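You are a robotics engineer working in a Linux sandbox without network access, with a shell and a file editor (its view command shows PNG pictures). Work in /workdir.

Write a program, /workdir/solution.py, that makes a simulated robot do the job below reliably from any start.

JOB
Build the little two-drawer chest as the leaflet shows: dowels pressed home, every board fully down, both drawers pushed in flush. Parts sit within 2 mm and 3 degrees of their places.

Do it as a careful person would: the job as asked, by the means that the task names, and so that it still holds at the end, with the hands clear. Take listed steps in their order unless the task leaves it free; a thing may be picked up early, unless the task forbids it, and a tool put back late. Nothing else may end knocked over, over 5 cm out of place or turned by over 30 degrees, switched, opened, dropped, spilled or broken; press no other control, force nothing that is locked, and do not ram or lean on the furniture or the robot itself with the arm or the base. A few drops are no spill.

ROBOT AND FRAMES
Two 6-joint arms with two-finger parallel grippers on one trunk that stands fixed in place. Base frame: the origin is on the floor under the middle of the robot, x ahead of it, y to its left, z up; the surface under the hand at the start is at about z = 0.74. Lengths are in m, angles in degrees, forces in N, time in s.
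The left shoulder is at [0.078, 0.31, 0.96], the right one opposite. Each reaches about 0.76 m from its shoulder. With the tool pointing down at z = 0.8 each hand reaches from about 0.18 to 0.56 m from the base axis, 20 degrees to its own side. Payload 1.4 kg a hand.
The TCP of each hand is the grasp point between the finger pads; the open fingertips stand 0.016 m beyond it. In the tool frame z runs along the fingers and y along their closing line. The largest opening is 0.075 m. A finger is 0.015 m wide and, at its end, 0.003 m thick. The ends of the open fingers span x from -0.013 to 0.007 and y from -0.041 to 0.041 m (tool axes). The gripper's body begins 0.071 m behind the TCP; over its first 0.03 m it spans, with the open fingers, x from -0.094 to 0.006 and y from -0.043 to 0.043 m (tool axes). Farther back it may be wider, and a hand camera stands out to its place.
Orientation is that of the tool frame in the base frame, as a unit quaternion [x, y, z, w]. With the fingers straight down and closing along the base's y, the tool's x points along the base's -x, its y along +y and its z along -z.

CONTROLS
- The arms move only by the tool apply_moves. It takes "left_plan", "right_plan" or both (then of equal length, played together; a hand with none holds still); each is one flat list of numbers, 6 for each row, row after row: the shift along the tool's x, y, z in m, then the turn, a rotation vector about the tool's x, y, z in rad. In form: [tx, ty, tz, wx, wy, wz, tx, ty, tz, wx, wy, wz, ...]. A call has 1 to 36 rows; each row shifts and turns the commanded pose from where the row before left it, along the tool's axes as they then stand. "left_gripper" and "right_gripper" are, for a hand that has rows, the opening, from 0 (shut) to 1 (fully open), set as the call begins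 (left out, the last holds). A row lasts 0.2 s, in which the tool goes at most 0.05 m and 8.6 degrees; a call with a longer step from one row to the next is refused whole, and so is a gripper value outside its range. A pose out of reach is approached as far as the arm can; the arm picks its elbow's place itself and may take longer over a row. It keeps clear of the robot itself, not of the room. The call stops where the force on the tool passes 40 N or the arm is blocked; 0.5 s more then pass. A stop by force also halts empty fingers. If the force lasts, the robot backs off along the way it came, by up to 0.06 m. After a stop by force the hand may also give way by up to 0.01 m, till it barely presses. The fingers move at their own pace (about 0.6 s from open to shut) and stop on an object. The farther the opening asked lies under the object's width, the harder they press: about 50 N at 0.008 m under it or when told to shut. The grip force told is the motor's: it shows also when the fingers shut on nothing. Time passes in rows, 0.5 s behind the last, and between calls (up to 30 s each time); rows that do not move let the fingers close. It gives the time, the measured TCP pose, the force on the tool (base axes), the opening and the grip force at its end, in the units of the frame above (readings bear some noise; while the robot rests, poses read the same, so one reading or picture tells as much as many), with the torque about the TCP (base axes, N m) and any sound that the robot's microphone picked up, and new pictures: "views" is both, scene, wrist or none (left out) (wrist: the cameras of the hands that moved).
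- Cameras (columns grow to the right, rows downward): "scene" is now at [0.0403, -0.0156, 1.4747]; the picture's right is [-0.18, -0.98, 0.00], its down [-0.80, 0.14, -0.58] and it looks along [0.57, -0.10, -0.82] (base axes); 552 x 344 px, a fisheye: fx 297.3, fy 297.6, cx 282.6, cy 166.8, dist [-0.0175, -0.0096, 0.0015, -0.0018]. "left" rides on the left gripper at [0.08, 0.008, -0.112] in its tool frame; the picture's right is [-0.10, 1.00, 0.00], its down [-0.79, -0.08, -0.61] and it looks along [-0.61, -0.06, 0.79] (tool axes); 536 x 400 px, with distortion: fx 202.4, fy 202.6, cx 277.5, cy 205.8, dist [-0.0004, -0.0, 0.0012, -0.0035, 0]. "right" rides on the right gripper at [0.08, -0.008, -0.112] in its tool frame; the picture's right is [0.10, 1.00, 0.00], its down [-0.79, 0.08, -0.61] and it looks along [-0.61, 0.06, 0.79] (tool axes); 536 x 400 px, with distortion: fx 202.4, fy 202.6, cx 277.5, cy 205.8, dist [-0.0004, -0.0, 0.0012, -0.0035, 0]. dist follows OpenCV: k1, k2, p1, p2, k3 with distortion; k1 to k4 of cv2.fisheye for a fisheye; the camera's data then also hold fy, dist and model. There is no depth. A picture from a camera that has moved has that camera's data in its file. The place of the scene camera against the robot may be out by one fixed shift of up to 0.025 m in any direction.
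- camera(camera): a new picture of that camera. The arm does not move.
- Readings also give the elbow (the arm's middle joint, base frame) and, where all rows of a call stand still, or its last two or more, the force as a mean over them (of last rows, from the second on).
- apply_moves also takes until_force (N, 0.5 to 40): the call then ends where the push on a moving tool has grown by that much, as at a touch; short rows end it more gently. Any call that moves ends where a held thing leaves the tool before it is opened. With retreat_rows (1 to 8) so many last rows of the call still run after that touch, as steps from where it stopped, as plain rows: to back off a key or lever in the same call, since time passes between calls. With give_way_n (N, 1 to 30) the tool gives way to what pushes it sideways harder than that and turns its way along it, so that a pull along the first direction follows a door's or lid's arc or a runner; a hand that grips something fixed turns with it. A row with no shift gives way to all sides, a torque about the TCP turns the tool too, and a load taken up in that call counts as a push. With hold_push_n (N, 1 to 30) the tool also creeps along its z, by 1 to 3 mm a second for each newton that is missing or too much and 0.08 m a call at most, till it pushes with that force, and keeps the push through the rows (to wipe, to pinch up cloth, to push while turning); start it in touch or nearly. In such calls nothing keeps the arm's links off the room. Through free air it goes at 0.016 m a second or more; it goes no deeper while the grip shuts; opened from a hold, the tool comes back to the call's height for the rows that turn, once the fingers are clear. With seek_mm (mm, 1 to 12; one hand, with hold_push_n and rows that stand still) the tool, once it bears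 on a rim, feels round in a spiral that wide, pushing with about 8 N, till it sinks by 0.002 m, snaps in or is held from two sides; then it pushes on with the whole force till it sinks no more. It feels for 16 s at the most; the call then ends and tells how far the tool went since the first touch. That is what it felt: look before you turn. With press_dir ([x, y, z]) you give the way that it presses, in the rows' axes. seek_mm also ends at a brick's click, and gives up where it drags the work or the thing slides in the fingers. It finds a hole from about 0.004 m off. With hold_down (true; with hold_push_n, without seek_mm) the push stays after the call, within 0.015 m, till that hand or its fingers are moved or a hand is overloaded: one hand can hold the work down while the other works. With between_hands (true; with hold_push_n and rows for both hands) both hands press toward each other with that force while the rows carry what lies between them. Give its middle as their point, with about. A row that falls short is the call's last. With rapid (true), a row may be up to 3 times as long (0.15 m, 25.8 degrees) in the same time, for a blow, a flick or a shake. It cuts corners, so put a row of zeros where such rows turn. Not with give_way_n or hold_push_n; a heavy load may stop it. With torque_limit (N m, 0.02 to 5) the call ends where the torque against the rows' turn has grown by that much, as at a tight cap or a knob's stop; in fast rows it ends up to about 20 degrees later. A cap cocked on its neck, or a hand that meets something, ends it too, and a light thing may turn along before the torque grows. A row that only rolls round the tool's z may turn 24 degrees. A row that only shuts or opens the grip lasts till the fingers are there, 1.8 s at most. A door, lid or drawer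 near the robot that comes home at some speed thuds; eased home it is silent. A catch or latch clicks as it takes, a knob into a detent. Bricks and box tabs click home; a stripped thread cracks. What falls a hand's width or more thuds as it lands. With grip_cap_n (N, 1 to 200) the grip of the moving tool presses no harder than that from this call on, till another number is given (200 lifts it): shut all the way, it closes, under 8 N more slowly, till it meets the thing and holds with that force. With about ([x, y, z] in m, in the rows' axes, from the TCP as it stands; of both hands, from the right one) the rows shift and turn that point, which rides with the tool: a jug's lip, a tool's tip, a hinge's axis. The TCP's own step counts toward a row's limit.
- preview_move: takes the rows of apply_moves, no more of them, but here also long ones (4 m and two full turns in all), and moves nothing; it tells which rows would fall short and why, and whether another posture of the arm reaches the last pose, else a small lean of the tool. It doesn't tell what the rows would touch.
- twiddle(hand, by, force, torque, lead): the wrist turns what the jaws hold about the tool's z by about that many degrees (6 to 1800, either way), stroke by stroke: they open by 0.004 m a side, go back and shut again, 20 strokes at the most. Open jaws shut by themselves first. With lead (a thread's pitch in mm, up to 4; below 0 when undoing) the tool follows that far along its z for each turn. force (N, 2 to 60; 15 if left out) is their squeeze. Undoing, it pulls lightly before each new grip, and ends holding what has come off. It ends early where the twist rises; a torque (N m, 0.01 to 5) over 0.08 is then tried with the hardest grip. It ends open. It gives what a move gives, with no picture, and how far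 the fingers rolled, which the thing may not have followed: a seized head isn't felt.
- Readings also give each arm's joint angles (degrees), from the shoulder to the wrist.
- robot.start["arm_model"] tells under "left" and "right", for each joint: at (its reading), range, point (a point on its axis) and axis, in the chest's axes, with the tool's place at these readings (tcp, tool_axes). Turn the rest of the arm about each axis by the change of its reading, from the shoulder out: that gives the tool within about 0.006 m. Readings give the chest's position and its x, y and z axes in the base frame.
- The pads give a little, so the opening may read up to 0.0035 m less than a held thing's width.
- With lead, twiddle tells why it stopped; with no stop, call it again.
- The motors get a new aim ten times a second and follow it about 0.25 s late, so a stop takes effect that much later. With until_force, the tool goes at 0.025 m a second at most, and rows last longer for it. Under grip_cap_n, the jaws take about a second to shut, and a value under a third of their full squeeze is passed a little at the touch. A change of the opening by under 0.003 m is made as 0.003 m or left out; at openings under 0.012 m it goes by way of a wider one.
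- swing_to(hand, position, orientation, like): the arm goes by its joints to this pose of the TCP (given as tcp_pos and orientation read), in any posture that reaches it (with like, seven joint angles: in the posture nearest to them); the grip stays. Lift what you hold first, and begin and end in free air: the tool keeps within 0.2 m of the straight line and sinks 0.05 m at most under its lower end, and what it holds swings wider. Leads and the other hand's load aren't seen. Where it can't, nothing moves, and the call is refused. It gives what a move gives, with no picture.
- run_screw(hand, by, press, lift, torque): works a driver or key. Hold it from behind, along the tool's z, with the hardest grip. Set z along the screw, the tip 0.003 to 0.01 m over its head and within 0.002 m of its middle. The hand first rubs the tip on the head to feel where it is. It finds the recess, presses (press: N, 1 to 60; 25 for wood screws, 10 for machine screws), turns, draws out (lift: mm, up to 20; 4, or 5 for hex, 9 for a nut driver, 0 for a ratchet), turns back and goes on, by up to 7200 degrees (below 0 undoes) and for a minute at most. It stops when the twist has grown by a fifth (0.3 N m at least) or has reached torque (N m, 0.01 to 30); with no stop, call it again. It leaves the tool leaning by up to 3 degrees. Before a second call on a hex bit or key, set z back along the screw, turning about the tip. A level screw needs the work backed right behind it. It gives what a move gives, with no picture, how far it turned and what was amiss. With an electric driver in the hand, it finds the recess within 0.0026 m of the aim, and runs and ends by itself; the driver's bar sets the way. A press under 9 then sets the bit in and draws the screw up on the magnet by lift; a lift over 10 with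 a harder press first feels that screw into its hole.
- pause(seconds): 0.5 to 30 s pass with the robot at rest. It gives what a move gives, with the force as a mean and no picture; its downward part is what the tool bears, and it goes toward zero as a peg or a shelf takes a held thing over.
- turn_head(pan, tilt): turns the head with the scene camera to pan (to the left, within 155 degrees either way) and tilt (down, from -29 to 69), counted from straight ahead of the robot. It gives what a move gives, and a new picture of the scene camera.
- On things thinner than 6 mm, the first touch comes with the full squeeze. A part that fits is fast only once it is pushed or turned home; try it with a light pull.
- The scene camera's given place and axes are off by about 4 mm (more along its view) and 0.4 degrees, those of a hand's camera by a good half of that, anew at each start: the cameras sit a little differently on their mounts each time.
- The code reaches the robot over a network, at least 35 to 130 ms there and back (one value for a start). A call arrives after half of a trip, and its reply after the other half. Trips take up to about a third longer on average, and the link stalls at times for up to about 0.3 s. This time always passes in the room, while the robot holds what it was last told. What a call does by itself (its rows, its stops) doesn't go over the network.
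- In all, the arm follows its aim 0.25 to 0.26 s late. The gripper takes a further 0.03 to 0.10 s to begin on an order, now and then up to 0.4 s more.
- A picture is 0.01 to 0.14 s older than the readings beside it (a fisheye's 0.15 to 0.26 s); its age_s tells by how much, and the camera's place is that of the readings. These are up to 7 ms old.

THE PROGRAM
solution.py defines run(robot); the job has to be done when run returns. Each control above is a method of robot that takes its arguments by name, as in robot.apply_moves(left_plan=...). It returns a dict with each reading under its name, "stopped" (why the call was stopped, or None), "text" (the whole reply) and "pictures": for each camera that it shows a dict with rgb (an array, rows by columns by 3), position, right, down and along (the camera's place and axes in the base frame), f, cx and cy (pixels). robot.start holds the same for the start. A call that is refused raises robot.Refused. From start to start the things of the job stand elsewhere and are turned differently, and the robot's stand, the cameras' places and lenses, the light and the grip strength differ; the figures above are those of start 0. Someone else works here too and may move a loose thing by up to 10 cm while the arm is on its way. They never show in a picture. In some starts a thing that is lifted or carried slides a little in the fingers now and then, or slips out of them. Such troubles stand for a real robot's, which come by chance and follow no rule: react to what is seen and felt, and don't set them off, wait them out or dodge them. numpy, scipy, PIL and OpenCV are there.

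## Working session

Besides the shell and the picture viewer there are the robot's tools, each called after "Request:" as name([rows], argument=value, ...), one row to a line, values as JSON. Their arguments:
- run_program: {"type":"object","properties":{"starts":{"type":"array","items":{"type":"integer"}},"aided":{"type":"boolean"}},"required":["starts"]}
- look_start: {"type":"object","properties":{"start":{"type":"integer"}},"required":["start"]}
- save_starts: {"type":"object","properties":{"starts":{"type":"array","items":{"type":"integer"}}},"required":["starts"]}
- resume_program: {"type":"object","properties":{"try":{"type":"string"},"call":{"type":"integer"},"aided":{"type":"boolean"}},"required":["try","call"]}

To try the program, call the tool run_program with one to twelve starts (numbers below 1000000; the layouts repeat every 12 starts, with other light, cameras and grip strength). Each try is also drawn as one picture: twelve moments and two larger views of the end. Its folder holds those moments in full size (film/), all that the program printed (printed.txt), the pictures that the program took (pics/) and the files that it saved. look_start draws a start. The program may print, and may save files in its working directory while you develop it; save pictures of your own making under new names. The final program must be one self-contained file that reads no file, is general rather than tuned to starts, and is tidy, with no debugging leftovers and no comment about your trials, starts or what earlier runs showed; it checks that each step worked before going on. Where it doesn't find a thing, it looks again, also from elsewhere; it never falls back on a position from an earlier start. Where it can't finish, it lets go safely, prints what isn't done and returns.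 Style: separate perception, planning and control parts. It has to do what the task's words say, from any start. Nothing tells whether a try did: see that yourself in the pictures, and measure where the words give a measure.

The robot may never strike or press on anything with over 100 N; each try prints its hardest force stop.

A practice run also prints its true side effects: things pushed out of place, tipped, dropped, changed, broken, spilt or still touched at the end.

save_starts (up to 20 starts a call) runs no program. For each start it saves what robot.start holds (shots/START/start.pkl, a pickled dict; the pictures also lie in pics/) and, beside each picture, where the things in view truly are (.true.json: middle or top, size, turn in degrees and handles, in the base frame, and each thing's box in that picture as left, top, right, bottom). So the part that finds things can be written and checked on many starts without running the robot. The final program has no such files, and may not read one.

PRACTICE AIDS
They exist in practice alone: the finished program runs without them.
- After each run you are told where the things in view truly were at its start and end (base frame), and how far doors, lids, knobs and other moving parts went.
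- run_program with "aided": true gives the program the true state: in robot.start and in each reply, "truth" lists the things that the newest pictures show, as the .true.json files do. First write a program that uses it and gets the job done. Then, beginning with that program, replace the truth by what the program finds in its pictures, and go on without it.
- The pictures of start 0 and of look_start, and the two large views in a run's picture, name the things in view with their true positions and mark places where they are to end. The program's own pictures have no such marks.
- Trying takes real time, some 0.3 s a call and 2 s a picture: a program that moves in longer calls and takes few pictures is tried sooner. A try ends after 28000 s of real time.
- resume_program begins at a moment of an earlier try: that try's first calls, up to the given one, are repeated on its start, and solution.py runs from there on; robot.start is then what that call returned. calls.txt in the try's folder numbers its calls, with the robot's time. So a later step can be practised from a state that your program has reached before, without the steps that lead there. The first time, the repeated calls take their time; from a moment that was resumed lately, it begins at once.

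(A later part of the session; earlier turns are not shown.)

```bash
cd /workdir; cat src/g_grips.py; sed -n 1,200p src/h_planner.py
```

```text
# ======================================================================================
# Planning: ways to hold the parts
# ======================================================================================

TIP_CORNERS = np.array([[FINGER_FRONT, 0, 16], [FINGER[0, 1], 0, 16]]) * MM
TIP_MIDDLE = TIP_CORNERS.mean(axis=0)
FLIP = pose(R=rot_x(np.pi))
DOWEL_END = np.array([0, 0, 0.015])
PAD_DEPTH = 0.0033
NUDGE = 0.025
FINGER_TAPER = 11.3 * DEG
# For each tilt of the hand, the middle and the half length of the pad's stretch that meets a lying dowel.
PAD_CHORD = np.array([(-28, -8, 8), (-15, -2.9, 8.6), (0, -1.7, 7.6), (15, 0.4, 6.3), (30, 3.8, 3.8), (45, 6, 3.3)])


class Grips:
    """Tool poses in some part's frame, with their merits, the hand's opening and the width to be held."""

    def __init__(self, opening, options, width=0.0):
        self.opening, self.options, self.width = opening, options, width
        self.tools = np.reshape([tool for tool, _ in options], (-1, 4, 4))
        self.merits = np.array([merit for _, merit in options])

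    def __add__(self, more):
        return Grips(self.opening, self.options + more.options, self.width)

    def only(self, wanted):
        return Grips(self.opening, list(itertools.compress(self.options, wanted)), self.width)


def tips_at(point, R, x, opening=0.0):
    """The tool pose with this x of the fingertips over a point and their lowest corner level with it."""
    over = R @ [x, 0, TIP]
    lowest = (TIP_CORNERS @ R[2]).min() - abs(R[2, 1]) * (opening / 2 + FINGER[0, 2] * MM)
    return pose(point - np.r_[over[:2], lowest], R)


def axial_grip(lean, overlap):
    """Pose in the tool frame of a dowel that is held by so much of its length, with its z pointing out."""
    R = rot_y(lean)
    pad = TIP_MIDDLE - [0.002, 0, 0.007]
    return pose(pad + R[:, 2] * (((TIP_CORNERS - pad) @ R[:, 2]).max() + DOWEL_END[2] - overlap), R)


def spun(T, count=24):
    """A pose turned about its own z by equal steps."""
    return np.array([T @ pose(R=rot_z(a)) for a in np.linspace(0, 2 * np.pi, count, endpoint=False)])


def stands(dowel):
    return abs(dowel.pose[2, 2]) > 0.8


def standing_grips(point, overlap, leans):
    """Ways to hold a dowel by its upper end while it stands with its middle at a point; the first lean is the best."""
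    return Grips(0.02, [(tool, -abs(lean - leans[0]) / 5) for lean in leans
                        for tool in spun(pose(point) @ FLIP) @ inverse(axial_grip(lean * DEG, overlap))])


def free_end_grips(place):
    """Ways to take a lying dowel that leave one of its ends free."""
    middle, axis = place[:3, 3], place[:3, 2]
    turns = [(way, tilt, tool_axes(np.arctan2(way[1], way[0]), tilt * DEG)) for way in (axis, -axis) for tilt in (0, 8, 16)]
    return Grips(0.018, [(tips_at(middle + 0.0045 * way - [0, 0, PAD_DEPTH], R, FINGER_FRONT * MM), -abs(tilt - 5) / 20)
                         for way, tilt, R in turns])


def plumb(tool, grip, foot):
    """The tool pose near a given one at which the held dowel stands upright with its foot at a point."""
    axis = tool[:3, :3] @ grip[:3, 2]
    turn = np.cross(axis, [0, 0, -1])
    R = rot_about(turn / np.sinc(np.arccos(np.clip(-axis[2], -1, 1)) / np.pi)) @ tool[:3, :3]
    return pose(foot - R @ apply(grip, DOWEL_END), R)


def clamped(grip, lengthwise):
    """A dowel's pose in the tool frame once the shut fingers have drawn it in line, with z toward its free end."""
    axis = np.array([0.0, 1, 0]) if lengthwise else unit(grip[:3, 2] * [1, 0, 1])
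    middle = grip[:3, 3] * [1, 0, 1]
    axis = axis if axis @ (middle - TIP_MIDDLE + [0.002, 0, 0.004]) >= 0 else -axis
    across = np.array([1.0, 0, 0]) if lengthwise else np.array([axis[2], 0, -axis[0]])
    return pose(middle, np.c_[across, np.cross(axis, across), axis])


def squeeze_grip(dowel, settings):
    """Any closing of the fingers on a lying dowel: its tool poses, opening, tolerance and merit.

    The settings are the azimuth, tilt and lean of the hand, the dowel's offsets along and across
    the pads, and the spare opening.
    """
    azimuth, tilt, lean, along, across, spare = settings
    R = rot_z(azimuth) @ rot_x(lean) @ tool_axes(0, tilt)
    axis = np.abs(dowel.pose[:3, 2] @ rot_z(azimuth))
    skew = np.arctan2(axis[1], axis[0])
    opening = 0.008 * axis[0] + 0.029 * axis[1] + spare
    middle, half = (np.interp(tilt / DEG, PAD_CHORD[:, 0], PAD_CHORD[:, i]) * MM for i in (1, 2))
    point = dowel.pose[:3, 3] + rot_z(azimuth) @ [along, across, -PAD_DEPTH]
    tolerance = min(spare / 2 - abs(across) + 0.001, half - abs(along) + 0.001 + 0.008 * axis[0] ** 2)
    shallow = abs(np.sin(lean)) * (opening / 2 + 0.003 + 0.015 * axis[1])
    merit = -np.interp(skew / DEG, [0, 25, 50, 70, 90], [0, 0.4, 2, 1.5, 0.2]) - abs(tilt) - (shallow / 0.0014) ** 2
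    return [tips_at(point, R, middle, opening)], opening, tolerance, merit - abs(along) / 0.012


def nudge_stroke(dowel, azimuth, tilt, roll):
    """The poses between which the straight edge of the shut fingers pushes a lying dowel."""
    R = tool_axes(azimuth, tilt, roll)
    way = unit(R[:, 0] * [1, 1, 0])
    start = dowel.pose[:3, 3] - way * (0.01 + 0.012 * abs(dowel.pose[:3, 2] @ way))
    behind = 0.005 * np.sin(tilt) * R[:, 2] * [1, 1, 0]
    tool = tips_at(start + behind - [0, 0, 0.003], R, FINGER_FRONT * MM)
    return np.array([tool, shifted(tool, (NUDGE + 0.006) * way)])


def rake_stroke(dowel, azimuth, tilt, side):
    """The poses between which the shut fingers, laid flat over a lying dowel, drag it back.

    A dowel that lies across the stroke rolls toward the tips, so the stroke ends before it gets there.
    """
    R, outward = tool_axes(azimuth, tilt, side * 90 * DEG), rot_z(azimuth)[:, 0]
    skew = np.arccos(abs(dowel.pose[:3, 2] @ outward))
    crest = dowel.pose[:3, 3] + 0.0036 * UP + outward * (0.0016 + np.cos(skew) * min(0.013, 0.007 / np.sin(skew + 1e-6)))
    overhang = 0.0058 / np.cos(tilt + FINGER_TAPER)
    flat = [-0.002, -np.sign(R[2, 1]) * (FINGER[0, 2] * MM + FINGER_TAPER * overhang), TIP - overhang]
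    tool = pose(crest - R @ flat, R)
    return np.array([tool, shifted(tool, -outward * (1.9 * (overhang - 0.004) + 0.014 * np.cos(skew) ** 4))])


def wall_grips(start, end, depth, width, best=0.5, tilts=(-24, -12, 0, 12, 20, 28, 36)):
    """Ways to take a wall from above, between two points of its upper edge; all lengths in millimetres."""
    start, end = np.array(start) * MM, np.array(end) * MM
    length = np.linalg.norm(end - start)
    options = []
    for way in (end - start, start - end):
        for tilt in tilts:
            R = tool_axes(np.arctan2(way[1], way[0]), tilt * DEG)
            for share in np.linspace(0, 1, 2 * int(length / 0.025) + 1):
                point = start + share * (end - start) - [0, 0, depth * MM]
                options.append((pose(point - R @ TIP_MIDDLE, R), -abs(tilt - 8) / 20 - abs(share - best) * length / 0.04))
    return Grips((width + 11) * MM, options, width * MM)


def touches(point, way, tilts=(0, 10, 20, 30)):
    """Ways to put the tips of the shut fingers to a point, for pushing along a direction."""
    turns = [tool_axes(azimuth * DEG, tilt * DEG, roll * DEG)
             for azimuth in range(-90, 91, 15) for tilt in tilts for roll in (-90, -45, 0, 45, 90)]
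    return Grips(0.0, [(pose(point - R @ TIP_MIDDLE - way * np.abs(R[:, 0] @ way) * 0.006, R), 8 * (R[:, 2] @ way - 1)) for R in turns])


def front_touches(point):
    """Ways to lay the broad end of the shut fingers across a point of the chest's front."""
    turns = [(tool_axes(0, tilt * DEG, roll * DEG), tilt) for tilt in (22, 28, 34, 40, 46) for roll in (-90, 90)]
    edges = [TIP_MIDDLE + [0, np.sign(R[0, 1]) * FINGER[0, 2] * MM, 0] for R, _ in turns]
    return Grips(0.0, [(pose(point - R @ edge, R), -abs(tilt - 30) / 20) for (R, tilt), edge in zip(turns, edges)])


UPRIGHT_GRIPS = wall_grips((-31, 0, 75), (19, 0, 75), 20, 15)
BACK_GRIPS = wall_grips((-100, 0, 73), (100, 0, 73), 18, 3, tilts=(-12, 0, 12, 20, 28, 34, 40))
TOP_GRIPS = wall_grips((61.5, -60, 40), (61.5, 60, 40), 20, 12)
FRONT_GRIPS = wall_grips((4, -25, 73), (4, 25, 73), 18, 8)
DRAWER_GRIPS = (FRONT_GRIPS + wall_grips((116.2, -25, 63), (116.2, 25, 63), 18, 5)
                + wall_grips((35, -52.6, 63), (85, -52.6, 63), 18, 5) + wall_grips((35, 52.6, 63), (85, 52.6, 63), 18, 5))
KNOB_GRIPS = wall_grips((-18, 0, 47), (-17, 0, 47), 11, 17, tilts=(28, 36, 44, 52))
# What each hand can take hold of to slide the work board: the dowel holder, and the pairs of clips.
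HANDLES = {'right': [wall_grips((-105, HOLDER_Y, 11.3), (105, HOLDER_Y, 11.3), 8, 30, tilts=(0, 10, 20, 30))],
           'left': [wall_grips((side * x, y, 16), (side * x + 1, y, 16), 7, 2 * half + 12, tilts=(0, 6, 12, 16, 20, 24))
                    for y, x, half in RACKS for side in (-1, 1)]}


# ======================================================================================
# Planning: room to move, routes, grasps, meetings of the hands, and views
# ======================================================================================

class Space:
    """Tells how far a hand, with what it carries, stays from some obstacles."""

    BOXES = make_hand('', 0, None).boxes
    HAND = np.vstack([surface(lo, hi, min(0.005 + 0.2 * (TIP - hi[2]), 0.017)) for lo, hi, _ in BOXES])
    OPENS = np.vstack([np.tile([0, np.sign(lo[1] + hi[1]) / 2, 0], (len(surface(lo, hi, min(0.005 + 0.2 * (TIP - hi[2]), 0.017))), 1))
                       for lo, hi, _ in BOXES])

    def __init__(self, obstacles, load=None):
        self.solids = Solids(obstacles)
        self.points, self.opens = self.HAND, self.OPENS
        self.margin = 0.03 * (TIP - self.HAND[:, 2])
        if load:
            carried = apply(load.grip, load.shell())
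            self.points, self.opens = np.vstack([self.points, carried]), np.vstack([self.opens, 0 * carried])
            self.margin = np.r_[self.margin, np.zeros(len(carried))]

    def cloud(self, tools, opening):
        return apply(tools, self.points + np.asarray(opening)[..., None, None] * self.opens)

    def clearance(self, tools, opening, far=0.035):
        return (self.solids.distance(self.cloud(tools, opening), far) - self.margin).min(axis=-1)

    def leeway(self, tools, opening):
        """How far off sideways a hand may be when it comes down to these poses."""
        lower = np.zeros(self.margin.shape + (3,))
        lower[:, 2] = self.margin
        return np.min([(self.solids.distance(self.cloud(raised(tools, up), opening) - lower, 0.01, 8) - self.margin / 2).min(axis=-1)
                       for up in (0, 0.025)], axis=0)


def safety(leeway):
    """A score for the room to be off: 0 if ample, less if tight, falling fast once there is none."""
    return np.interp(leeway / MM, [-100, -2, 0, 1, 2, 3, 4], [-300, -16, -8, -4.5, -2, -0.6, 0])


def comfort(q):
    """A score for joint angles: 0 well inside their limits, less near them or at full stretch, minus infinity beyond."""
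    room, stretch = joint_room(q), np.maximum(55 - q[..., 2] / DEG, 0)
    return np.where(room > 0, 3 * np.sqrt(np.clip(room / (12 * DEG), 0, 1)) - 3 - 0.03 * stretch, -np.inf)


class Choice:
    """A chosen way to hold something, or a stroke with its end; the tool's pose is in the frame of the grips it came from."""

    def __init__(self, score=-np.inf, hand=None, tool=None, opening=0.0, width=0.0, end=None):
        self.score, self.hand, self.tool, self.opening, self.width, self.end = score, hand, tool, opening, width, end

    def __bool__(self):
        return bool(self.score > -14)


def best_of(choices):
    return max(choices, key=lambda choice: choice.score, default=Choice())


def other(hand):
    return HANDS[1 - HANDS.index(hand)]


def drawer_places(spacing, turns):
    """Poses at which a drawer rests safely on the board."""
    return [pose((x, y, 0), rot_z(turn)) @ pose((-0.055, 0, 0)) for turn in turns
            for x in np.arange(-0.15, 0.151, spacing) for y in np.arange(-0.324, 0.325, spacing)]


class Planner:
    def __init__(self, world, cal, arms, lenses):
        self.world, self.cal, self.arms, self.lenses = world, cal, arms, lenses
        self.random = np.random.default_rng(0)

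    def tool(self, hand):
        return self.cal.tool(hand, self.arms[hand].q, self.arms[hand].sense)

    def hand(self, hand):
        return make_hand(hand, self.arms[hand].width, self.tool(hand))

    def things(self, ignore=()):
        """All that stands on the table."""
        return [part for part in [self.world.room, *self.world.parts()] if not part.hand and part not in ignore]

    def space(self, hand):
        """The room that a hand has now, with its load, among the things and the other hand."""
        beside = [part for part in (self.hand(other(hand)), self.world.load(other(hand))) if part]
        return Space(self.things() + beside, self.world.load(hand))

    def near(self, hand, tool):
        """Whether the other hand is near a pose of this one, or near its way there."""
        way = np.linspace(self.tool(hand)[:3, 3], tool[:3, 3], 6)
        return np.linalg.norm((way - self.tool(other(hand))[:3, 3])[:, :2], axis=1).min() < 0.3

    def apart(self, hand, joints, beside=None):
        """The least room between the arms while one goes through some joint angles, and the other stays or goes through its own."""
        others = [skeleton(q, other(hand)) for q in ([self.arms[other(hand)].q] if beside is None else beside)]
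        return min(elbow_room(one, another) for one in (skeleton(q, hand) for q in joints) for another in others)

    def withdrawal(self, hand):
        """A pose a few centimetres off to which a hand gets clear of everything by the freest way."""
        tool = self.tool(hand)
        ways = unit([UP + back * -tool[:3, 2] + aside * tool[:3, 0] + 1e-3 for back in (0, 1, 4) for aside in (0, -1, 1, -3, 3)])
        tools = np.array([[shifted(tool, length * way) for way in ways] for length in (0.006, 0.018, 0.035)])
        clear = self.space(hand).clearance(tools, self.arms[hand].width, 0.02).sum(axis=0)
        return tools[-1, np.argmax(clear + 0.01 * ways[:, 2] + np.minimum(joint_room(self.cal.joints(hand, tools[-1])), 0))]

    def ease(self, hand, tools, rise=0.03):
        """The comfort of the joints at some tool poses and above them."""
        return np.minimum(comfort(self.cal.joints(hand, tools)), comfort(self.cal.joints(hand, raised(tools, rise))) + 1)

    def lifted(self, hand, q, height):
        """Joint angles that put the tool higher, drawn in and tilted as far as that takes."""
        tool = self.cal.tool(hand, q)
        outward = self.cal.board()[:3, :3].T @ [np.cos(q[0]), np.sin(q[0]), 0]
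        options = [pose(tool[:3, 3] + height * ([0, 0, 1] - inward * outward),
                        rot_about(tilt * DEG * np.cross(outward, [0, 0, 1])) @ tool[:3, :3])
                   for tilt in (0, 8, 16, 26, 38) for inward in (0, 0.4, 1)]
        joints = self.cal.joints(hand, np.array(options))
        return joints[np.argmax(joint_room(joints) > min(0, joint_room(q)))]

    def route(self, hand, goal, opening):
        """Joint angles along a free way to the goal, and the clearance at each."""
        start, space = self.arms[hand].q, self.space(hand)
        ends = space.clearance(self.cal.tool(hand, np.array([start, goal])), opening).min() - 0.001
        apart = min(self.apart(hand, [start, goal]) - 0.002, 0)
        ups = [[[self.lifted(hand, q, h) for h in (0.025, 0.05, 0.09, 0.13)[:n]] for n in range(5)] for q in (start, goal)]
        ways = [[start, *a, *b[::-1], goal] for a in ups[0] for b in ups[1]]
        for _ in range(30):
            a, b = (up[self.random.integers(1, 5)] for up in ups)
            via = (a[-1] + b[-1]) / 2 + self.random.normal([0, -10, -5, 0, 0, 0], [12, 12, 15, 20, 15, 20]) * DEG
            ways.append([start, *a, np.clip(via, JOINT_LOW, JOINT_HIGH), *b[::-1], goal])
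        levers = np.array([0.4, 0.4, 0.35, 0.25, 0.18, 0.12])
        lengths = [np.linalg.norm(np.diff(way, axis=0) * levers, axis=1) for way in ways]
        best, lowest = None, np.inf
        for i in np.argsort([length.sum() for length in lengths]):
            if lengths[i].sum() < lowest and np.all(np.isfinite(ways[i])):
                path = np.vstack([start] + [np.linspace(a, b, int(length / 0.015) + 2)[1:]
                                            for a, b, length in zip(ways[i], ways[i][1:], lengths[i])])
                clear = space.clearance(self.cal.tool(hand, path), opening)
                cost = lengths[i].sum() * (1 + 25 * np.mean(np.square(np.maximum(1 - clear / 0.025, 0))))
                cost += 1000 * max(min(ends, 0.004) - clear.min(), 0)
                if clear.min() > min(ends, 0.001) and cost < lowest and self.apart(hand, path[::2]) > apart:
                    best, lowest = (path, clear), cost
        if best is None:
            raise Trouble(f'the {hand} hand finds no free way')
        return best

    def choose(self, hand, grips, places, ignore=()):
        """The best of the grips for a part that is to be taken or left at each of some places."""
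        tools = np.array(places)[:, None] @ grips.tools
        scores = grips.merits + self.ease(hand, tools).sum(axis=0)
        space, best = Space(self.things(ignore)), Choice()
        order = np.argsort(-scores)
        for batch in np.array_split(order, len(order) // 12 + 1):
            if len(batch) and scores[batch[0]] > max(best.score, -14):
                rated = scores[batch] + safety(space.leeway(tools[:, batch], grips.opening).min(axis=0))
                best = best_of([best, Choice(rated.max(), hand, grips.tools[batch[rated.argmax()]], grips.opening, grips.width)])
        return best

    def either(self, grips, places, ignore=()):
        return best_of([self.choose(hand, grips, places, ignore) for hand in HANDS])

    def vacant(self, part, places):
        """Those of some places where a part would stand free."""
        around, shell = Solids(self.things([part])), part.shell()
        return (place for place in places if around.distance(apply(raised(place, 0.003), shell), 0.01, 4).min() > 0.008)

    def asides(self, part, point):
        """Places, the nearest first, where a drawer or the loose top is out of the way of a point, and grips for taking it there."""
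        if part is self.world.top:
            grips, places = TOP_GRIPS, [pose((x, y, 0.025)) for x in (-0.13, -0.115, -0.1, -0.085) for y in np.arange(-0.05, 0.051, 0.01)]
        else:
            grips, places = DRAWER_GRIPS, drawer_places(0.012, heading(part.pose) + np.array([0, -20, 20, -45, 45]) * DEG)
        steps = np.array([step_between(part.pose, place) for place in places]) * [1, 1, 0, 0, 0, 0.06]
        gaps = Solids([part]).distance(apply(part.pose @ inverse(np.array(places)), point), 0.07)
        tried = [part.pose]
        for place in self.vacant(part, [places[i] for i in np.argsort(np.linalg.norm(steps, axis=1) - 3 * gaps)]):
            if len(tried) <= 12 and min(np.linalg.norm((place - known)[:2, 3]) for known in tried) > 0.019:
                tried.append(place)
                choice = self.either(grips, [part.pose, place], [part])
                if choice.score > -5:
                    yield place, choice

    def landing_level(self, part):
        """The level on which a part comes to rest if it falls from where it is."""
        around, upright = Solids(self.things([part])), pose([*part.pose[:2, 3], 0], rot_z(heading(part.pose)))
        levels = np.arange(part.pose[2, 3], TABLE * MM, -MM)
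        gaps = around.distance(apply(upright, part.shell()) + levels[:, None, None] * UP, 0.01).min(axis=1)
        return levels[np.argmax(gaps < 0)] if np.any(gaps < 0) else TABLE * MM

    def handle(self, hand, moved):
        """The best hold on the work board for a hand that is to go along with it."""
        room, choices = Space([self.world.room]), []
        for grips in map(copy.copy, HANDLES[hand]):
            ends = moved @ grips.tools
            grips.merits = grips.merits / 3 + self.ease(hand, ends) + safety(room.clearance(raised(ends, 0.03), grips.opening) - 0.02)
```

```bash
cd /workdir; sed -n 200,400p src/h_planner.py; cat src/j_survey.py
```

```text
            grips.merits = grips.merits / 3 + self.ease(hand, ends) + safety(room.clearance(raised(ends, 0.03), grips.opening) - 0.02)
            choices.append(self.choose(hand, grips, [np.eye(4)]))
        return best_of(choices)

    def relay(self, giver, part, grips, goals):
        """Two grips, back to back, for a long wall: one to take it up, and one for the other hand to take it through its goals."""
        along, pairs = grips.tools[:, 0, 3], [(Choice(), Choice())]
        outward = grips.tools[:, 0, 0] * along > 0
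        for least in (0.04, 0.06, 0.08, 0.095):
            first = self.choose(giver, grips.only(outward & (along < -least)), [part.pose], [part])
            if first:
                apart = Space([make_hand(giver, grips.opening, first.tool)]).clearance(grips.tools, grips.opening) > 0.015
                pairs.append((first, self.choose(other(giver), grips.only(outward & (along > 0) & apart), goals, [part])))
        return max(pairs, key=lambda pair: pair[0].score / 3 + pair[1].score)

    def rendezvous(self, part, choice):
        """Where a held part is best offered to the other hand, upright."""
        draws = self.random.uniform([-0.15, -0.25, 0.04, -np.pi], [0.15, 0.25, 0.16, np.pi], (4000, 4))
        places = np.array([pose(draw[:3], rot_z(draw[3])) for draw in draws])
        giving, taking = places @ inverse(part.grip), places @ choice.tool
        rooms = [joint_room(self.cal.joints(hand, tools))
                 for hand, tools in ((part.hand, giving), (choice.hand, taking), (choice.hand, raised(taking, 0.05)))]
        giver, taker = Space(self.things(), part), Space(self.things())
        for i in np.argsort(-np.min(rooms, axis=0))[:300]:
            if min(room[i] for room in rooms) > 0 and min(giver.clearance(giving[i], 0.01), taker.clearance(taking[i], 0.02)) > 0.02:
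                return places[i]
        raise Trouble(f'the hands find no place to pass the {part.name}')

    def transfer(self, part, last_grips, goals, grips, stages):
        """The grip that takes a part through its goals or, if none does well, to a stage where it is taken anew."""
        direct = self.either(last_grips, [part.pose, *goals], [part])
        if direct.score > -2.5 or not stages:
            return direct, None

        def rough(ways, places):
            return max((ways.merits + self.ease(hand, np.array(places)[:, None] @ ways.tools).sum(axis=0)).max() for hand in HANDS)

        best = direct.score, direct, None
        for stage in sorted(self.vacant(part, stages), key=lambda stage: -rough(grips, [part.pose, stage]) - rough(last_grips, [stage, *goals]))[:6]:
            first = self.either(grips, [part.pose, stage], [part])
            score = first.score / 3 + self.either(last_grips, [stage, *goals], [part]).score - 1.5
            best = max(best, (score, first, stage), key=lambda option: option[0])
        return best[1:]

    def search(self, hand, make, low, high, ignore):
        """The best of a family of grips or strokes, by a random search that narrows round the good ones."""
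        space = Space(self.things(ignore))
        settings, kept = self.random.uniform(low, high, (500, len(low))), []
        for width in (0.1, 0.06, 0.04, 0.02, 0):
            tools, openings, tolerances, merits = (np.array(column) for column in zip(*map(make, settings)))
            scores = merits + self.ease(hand, tools).min(axis=1)
            hopeful = np.argsort(-scores - safety(tolerances))[:70 if kept else 160]
            hopeful = hopeful[np.isfinite(scores[hopeful])]
            if len(hopeful):
                leeways = np.minimum(space.leeway(tools[hopeful], openings[hopeful, None]).min(axis=1), tolerances[hopeful])
                kept += zip(scores[hopeful] + safety(leeways), settings[hopeful], tools[hopeful], openings[hopeful])
            kept = sorted(kept, key=lambda entry: -entry[0])[:round(4 + 80 * width)]
            if not kept:
                return Choice()
            parents = np.array([entry[1] for entry in kept])[self.random.integers(len(kept), size=100)]
            reach = width * np.minimum(np.subtract(high, low), 2)
            settings = np.clip(parents + self.random.normal(size=parents.shape) * reach, low, high)
        score, _, tools, opening = kept[0]
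        return Choice(score, hand, tools[0], opening, end=tools[-1])

    def squeeze(self, hand, dowel, ignore=()):
        """The best way for a hand to take a lying dowel at all."""
        return self.search(hand, lambda settings: squeeze_grip(dowel, settings), [-3.5, -28 * DEG, -10 * DEG, -0.008, -0.003, 0.004],
                           [3.5, 50 * DEG, 10 * DEG, 0.008, 0.003, 0.011], [dowel, *ignore])

    def nudge(self, hand, dowel):
        """The best stroke to rake a lying dowel nearer, if it is far off, or else to push it clear of other things."""
        middle, beside = dowel.pose[:3, 3], Solids(self.things([dowel])[1:])
        outward = {arm: (middle - apply(inverse(self.cal.board()), SHOULDER[arm]))[:2] for arm in HANDS}

        def rake(settings):
            swing, tilt, side = settings
            tools = rake_stroke(dowel, np.arctan2(*outward[hand][::-1]) + swing, tilt, np.copysign(1, side))
            return tools, 0.0, 0.004, -abs(swing) / (15 * DEG) - abs(tilt / DEG - 54) / 6

        def push(settings):
            azimuth, tilt, side = settings
            tools = nudge_stroke(dowel, azimuth, tilt, np.sign(side) * 75 * DEG + side * 25 * DEG)
            places = middle + 0.004 * UP + np.outer([0, NUDGE], unit((tools[1] - tools[0])[:3, 3]))
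            gain = np.diff(beside.distance(places, 0.03, 20))[0]
            return tools, 0.0, 0.004, np.interp(gain / NUDGE, [-1, 0.1, 0.3, 1], [-30, -12, -6, 0]) - 8 * abs(tools[0, 2, 0])

        if min(map(np.linalg.norm, outward.values())) > 0.64:
            return self.search(hand, rake, [-25 * DEG, 40 * DEG, -1], [25 * DEG, 59 * DEG, 1], [dowel])
        return self.search(hand, push, [-3.5, 0, -1], [3.5, 54 * DEG, 1], [dowel])

    def meeting(self, dowel, leans, overlap):
        """Poses of giver and taker for passing a held dowel, and the taker's lean; the overlap shrinks if it must."""
        giver, taker = dowel.hand, other(dowel.hand)
        hands, space = Space([make_hand(giver, 0.016, np.eye(4))]), Space(self.things())
        for overlap in np.arange(overlap, 0.008, -0.001):
            offsets = np.vstack([spun(dowel.grip @ FLIP) @ inverse(axial_grip(lean, overlap)) for lean in leans])
            gaps = (hands.solids.distance(hands.cloud(offsets, 0.018)) - 5 * hands.margin).min(axis=1)
            if np.sum(gaps > 0.0015) >= 4:
                break
        side = 1 if giver == 'left' else -1
        low, high = np.array([[0.32, -0.15, 0.86, -110, -10, -110], [0.5, 0.15, 1.06, 10, 100, 110]])
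        draws = self.random.uniform(low, high, (3000, 6))
        for width in (0.08, 0.03, 0):
            tools = inverse(self.cal.board()) @ np.array([
                pose(d[:3], tool_axes(side * d[3] * DEG, d[4] * DEG, d[5] * DEG)) for d in draws])[:, None]
            takers = tools @ offsets
            scores = np.where(gaps > 0, 400 * np.minimum(gaps, 0.003), -np.inf) - 8 * tools[..., 2, 3]
            scores += comfort(self.cal.joints(taker, shifted(takers, 0.05 * (tools @ dowel.grip)[..., :3, 2])))
            for hand, T in ((giver, tools), (taker, takers)):
                q, camera = self.cal.joints(hand, T), T @ inverse(self.cal.fingers[hand])
                scores += comfort(q) - np.nan_to_num(np.abs(q[..., 4]) + 0.3 * np.abs(q[..., 5]))
                scores += np.minimum(-camera[..., 2, 2], 0.4)
                scores += 60 * np.minimum(np.minimum(camera[..., 2, 3], apply(T, -TOOL)[..., 2] - 0.03) - 0.13, 0)
            parents = draws[np.argsort(-scores.max(axis=1))[:30]]
            draws = np.clip(np.repeat(parents, 25, axis=0) + self.random.normal(size=(750, 6)) * width * (high - low), low, high)
        for flat in np.argsort(-scores, axis=None)[:2000:5]:
            i, j = np.unravel_index(flat, scores.shape)
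            if np.isfinite(scores[i, j]) and space.clearance(np.array([tools[i, 0], takers[i, j]]), 0.02, 0.06).min() > 0.025:
                return tools[i, 0], takers[i, j], leans[j * len(leans) // len(offsets)]
        return None

    def viewpoints(self, hand, points, weights, obstacles):
        """Free tool poses whose camera frames some weighted points, and the points' worth from there; the best come first."""
        count, base = 700, self.cal.board()
        aims = points[self.random.choice(len(points), count, p=weights / weights.sum())]
        draws = self.random.uniform([-70, -10, -100, 0.12], [70, 55, 100, 0.27], (count, 4))
        seat = inverse(self.cal.fingers[hand])
        tools = []
        for aim, (swing, tilt, roll, distance) in zip(aims, draws):
            outward = aim - apply(inverse(base), SHOULDER[hand])
            R = tool_axes(np.arctan2(outward[1], outward[0]) + swing * DEG, tilt * DEG, roll * DEG)
            ray = unit([*self.random.uniform([-0.8, -0.6], [0.8, 0.6]), 1])
            tools.append(pose(aim - R @ apply(seat, distance * ray), R))
        tools = np.array(tools)
        joints = self.cal.joints(hand, tools)
        tools, joints = (values[joint_room(joints) > 3 * DEG] for values in (tools, joints))
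        local = apply(inverse(tools @ seat), points)
        framed = np.all(np.abs(local[..., :2]) < [1.15, 0.85] * local[..., 2:], axis=-1)
        worth = framed * weights * np.minimum(1, 0.18 / np.maximum(np.linalg.norm(local, axis=-1), 0.01)) ** 2
        worth *= np.exp(-0.15 * np.linalg.norm(joints - self.arms[hand].q, axis=1))[:, None]
        space = Space(obstacles, self.world.load(hand))
        for i in np.argsort(-worth.sum(axis=1)):
            if space.clearance(tools[i], self.arms[hand].width) > 0.02:
                yield tools[i], worth[i]

    def view(self, hand, points, weights):
        """The tool pose whose camera shows most of some weighted points, and how much that is."""
        best = None, 0
        for tool, worth in itertools.islice(self.viewpoints(hand, points, weights, self.things()), 40):
            if worth.sum() <= best[1]:
                break
            eye = (tool @ inverse(self.cal.fingers[hand]))[:3, 3]
            solids = Solids(self.things()[1:] + [make_hand(hand, self.arms[hand].width, tool)])
            gain = worth[solids.cast(eye, points - eye)[0] > 0.98].sum()
            if gain > best[1]:
                best = tool, gain
        return best

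    def vantage(self, hand, part, way=()):
        """The tool pose whose camera best tells how a part stands to the chest, and the doubt that is left.

        It keeps clear of the hand that holds the part, on their way through some places.
        """
        tools = [place @ inverse(part.grip) for place in (part.pose, *way)] if part.hand else []
        tools += [raised(tool, 0.045) for tool in tools[-1:]]
        busy = [make_hand(part.hand, 0.03, tool) for tool in tools]
        joints = [q for q in (self.cal.joints(part.hand, tool) for tool in tools) if np.all(np.isfinite(q))]
        own, chest = (apply(thing.pose, thing.shell(0.04)) for thing in (part, self.world.chest))
        points = np.vstack([own, chest[np.argsort(Solids([part]).distance(chest, 0.2))[:len(own)]]])
        lens, best = copy.copy(self.lenses[hand]), (None, np.inf)
        options = self.viewpoints(hand, points, np.ones(len(points)), self.things() + busy + list(map(part.at, (part.pose, *way))))
        options = (tool for tool, _ in options if not joints or self.apart(hand, [self.cal.joints(hand, tool)], joints) > 0.03)
        for tool in itertools.islice(options, 50):
            lens.pose = tool @ inverse(self.cal.fingers[hand])
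            blockers = self.things([part, self.world.chest]) + busy[:1] + [make_hand(hand, self.arms[hand].width, tool)]
            best = min(best, (tool, foresee(lens, part, self.world.chest, blockers)), key=lambda option: option[1])
        return best


# ======================================================================================
# The job: finding the board and the loose parts
# ======================================================================================

BOARD_LEVEL = 0.749
DRAWER_AREA = (-0.185, 0.3, -0.37, 0.37)
DOWEL_AREA = (-0.2, 0.42, -0.42, 0.42)
# Tool places (x, y toward the hand's side, z) and attitudes (swing, tilt, roll) for the first pictures.
FIRST_VIEWS = [(-0.03, 0.1, 0.2, 0, 15, 0), (0, 0.06, 0.17, 0, 25, 50), (-0.02, 0.12, 0.16, 0, 20, -50),
               (-0.05, 0.08, 0.15, 30, 25, 0), (-0.03, 0.12, 0.16, -25, 25, 0)]


class Survey:
    """Finds out where the board, the hands and the loose parts are."""

    def __init__(self, rig):
        self.rig, self.world, self.cal, self.plan = rig, rig.world, rig.cal, rig.plan

    def begin(self):
        self.rig.follow({hand: np.linspace(self.rig.arms[hand].q, parked(hand), 8)[1:] for hand in HANDS}, 0.04)
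        self.overview()
        for hand in HANDS:
            self.calibrate(hand)

    def scene(self):
        """A scene picture that is fitted to the board, and the board's pose as this camera has it."""
        for pan, tilt in ((6, 55), (0, 50), (18, 58), (-10, 60)):
            picture = Picture(self.rig.call('turn_head', pan=pan, tilt=tilt)['pictures']['scene'])
            rough = find_board(picture, BOARD_LEVEL)
            if rough is not None:
                self.world.room = self.world.room or make_room(rough[0, 3])
                picture.pose, picture.cov = inverse(rough) @ picture.given, spread(15, 15, 15, 0.8, 0.8, 0.8)
                known = [part for part in self.world.parts() if not part.lost and not part.hand]
                picture.blockers = [self.world.room]
                refine([picture], known, [], picture.blockers)
                if picture.sound:
                    board = picture.given @ inverse(picture.pose)
                    return picture, pose([*board[:2, 3], BOARD_LEVEL], rot_z(heading(board)))
        raise Trouble('the work board is not in sight')

    def overview(self):
        """Places the board and the drawers by the scene camera."""
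        picture, board = self.scene()
        self.cal.set_board(board, 15 * MM, 1.2 * DEG)
        self.add_drawers(picture)

    def relocate(self):
        """Looks over the whole board for the parts that are no longer where they were."""
        self.rig.park(*HANDS)
        picture = self.scene()[0]
        self.world.drawers = [drawer for drawer in self.world.drawers if drawer not in self.world.lost()]
        for part in self.world.lost():
            places = [shifted(part.pose, (x, y, 0)) for x, y in itertools.product(np.arange(-0.1, 0.11, 0.025), repeat=2)]
            place = track_down(picture, part, self.world.besides(part), places, spread(10, 10, 3, 0.5, 0.5, 10))
            if place is None:
                raise Trouble(f'the {part.name} is nowhere to be seen')
            part.pose, part.lost = place, False
            part.doubt(spread(3, 3, 3, 1, 1, 2))
        self.add_drawers(picture)

    def shift_board(self, board, shift, turn):
        self.world.room.pose = inverse(board) @ self.cal.board() @ self.world.room.pose
        self.cal.set_board(board, shift, turn)
        self.rig.carry()

    def add_drawers(self, picture):
        masks = []
        for _ in range(4):
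            picture.solids, picture.free = Solids(self.world.parts() + masks), None
            place = spot_drawer(picture, DRAWER_AREA) if len(self.world.drawers) < 2 else None
            if place is None:
                break
            drawer = make_drawer(place)
            drawer.doubt(spread(5, 5, 2, 1.5, 1.5, 4))
            (self.world.drawers if confirm(picture, drawer, self.world.parts()) else masks).append(drawer)
            drawer.rest(0)
            drawer.stir(2)

    def calibrate(self, hand):
        side = 1 if hand == 'left' else -1
        sound, offsets = 0, []
        for x, y, z, swing, tilt, roll in FIRST_VIEWS:
            place = np.array([x, side * y, z])
            outward = unit((place - apply(inverse(self.cal.board()), SHOULDER[hand])) * [1, 1, 0])
            R = tool_axes(np.arctan2(outward[1], outward[0]) - side * swing * DEG, tilt * DEG, roll * DEG)
            tools = np.array([pose(place - back * outward, R) for back in np.arange(0, 0.25, 0.01)])
            reachable = joint_room(self.cal.joints(hand, tools)) > 3 * DEG
            if reachable.any():
                self.rig.travel(hand, tools[reachable.argmax()], FULL_OPENING)
                picture = self.rig.look(hand)[0][0]
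                sound += picture.sound
                offsets.append(spot_fingers(picture, self.rig.arms[hand].width, self.cal.fingers[hand]))
        self.rig.park(hand)
        offsets = [offset for offset in offsets if offset is not None]
        if sound < 3 or not offsets:
            raise Trouble(f'the {hand} camera does not make out the board and the fingers')
        self.cal.fingers[hand] = self.cal.fingers[hand] @ step_pose(np.median(offsets, axis=0))

    def look_at(self, points, weights, hands=HANDS):
        """Takes the picture that shows most of some weighted points; None if no hand can look there."""
        views = {hand: self.plan.view(hand, points, weights) for hand in hands}
        hand = max(hands, key=lambda hand: views[hand][1])
        if views[hand][0] is None:
            return None
        self.rig.go(hand, views[hand][0])
        return self.rig.look(hand)[0][0]

    def watch(self, part, way):
        """Posts the free hand where its camera shows the chest and a held part on its way there."""
        hand = other(part.hand)
        tool = self.plan.vantage(hand, part, way)[0]
        if tool is not None:
            self.rig.travel(hand, tool)
            self.rig.onlooker = hand
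        self.rig.look(part.hand)

    def inspect(self, part):
        """Measures how a part stands on the chest, and tells if it was seen."""
        views = {hand: self.plan.vantage(hand, part) for hand in HANDS}
        hand = min(HANDS, key=lambda hand: views[hand][1])
        if views[hand][0] is None:
            raise Trouble(f'no hand can look at the {part.name}')
        self.rig.go(hand, views[hand][0])
        part.stir(0.5)
        return part in self.rig.look(hand)[1]

    def update_dowels(self, picture, area=DOWEL_AREA):
        """Strikes out the loose dowels that a picture does not show where it should, and enters the new ones."""
        if not picture.sound:
            return
        counts = picture.counts
        for dowel in self.world.loose_dowels():
            looked, found = counts.get(dowel, (0, 0))
            if looked >= 10 and found < 0.45 * looked:
                self.world.dowels.remove(dowel)
        picture.solids, picture.free = Solids(self.world.parts() + picture.blockers[1:]), None
        for place in spot_dowels([picture], self.plan.things(), area):
            dowel = make_dowel(place)
            dowel.doubt(spread(1, 1, 3, 3, 3, 1) if stands(dowel) else spread(2, 2, 0.4, 2, 2, 8))
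            if confirm(picture, dowel, self.world.parts()) and stands_out(picture, dowel):
                axis, eye = apply(dowel.pose, [[0, 0, z] for z in (-0.008, 0, 0.008)]), picture.pose[:3, 3]
                twice = self.world.dowels and np.isfinite(Solids(self.world.dowels).cast(eye, axis - eye)[0]).any()
                # Next to a drawer, wood counts as a dowel only if the drawer itself has been made out.
                walled = any(Solids([drawer]).distance(axis).min() < (0.002 if looked < 1.7 * found else 0.02)
                             for drawer, (looked, found) in counts.items() if drawer in self.world.drawers)
                fitted = Solids([self.world.chest.pegs()]).distance(axis + np.linspace(0, 0.03, 7)[:, None, None] * unit(eye - axis)).min() < 0.005
                if not (twice or walled or fitted) and Solids(self.world.parts()).distance(axis).max() > 0.002:
                    self.world.dowels.append(dowel)

    def find_dowels(self, wanted, near=None, views=12):
        """Looks round, first near the holder or a given point, until so many loose dowels are known."""
        points, open_ = resting_places(self.plan.things(), 0.008, DOWEL_AREA)
        points = points[open_]
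        middle = np.c_[np.clip(points[:, 0], -0.12, 0.3), np.full(len(points), HOLDER_Y * MM)] if near is None else near[:2]
        weights = np.exp(-np.linalg.norm(points[:, :2] - middle, axis=1) / 0.05) * np.where(points[:, 2] > 0.03, 0.1, 1)
        for _ in range(views):
            if len(self.world.loose_dowels()) >= wanted:
                break
            some = self.plan.random.choice(len(points), 700, p=weights / weights.sum())
            picture = self.look_at(points[some], np.ones(len(some)))
            if picture is None:
                weights[some] *= 0.1
            else:
                weights *= 1.02 - np.minimum(1, 1.5 * sight(picture, points)[1])
                self.update_dowels(picture)
```

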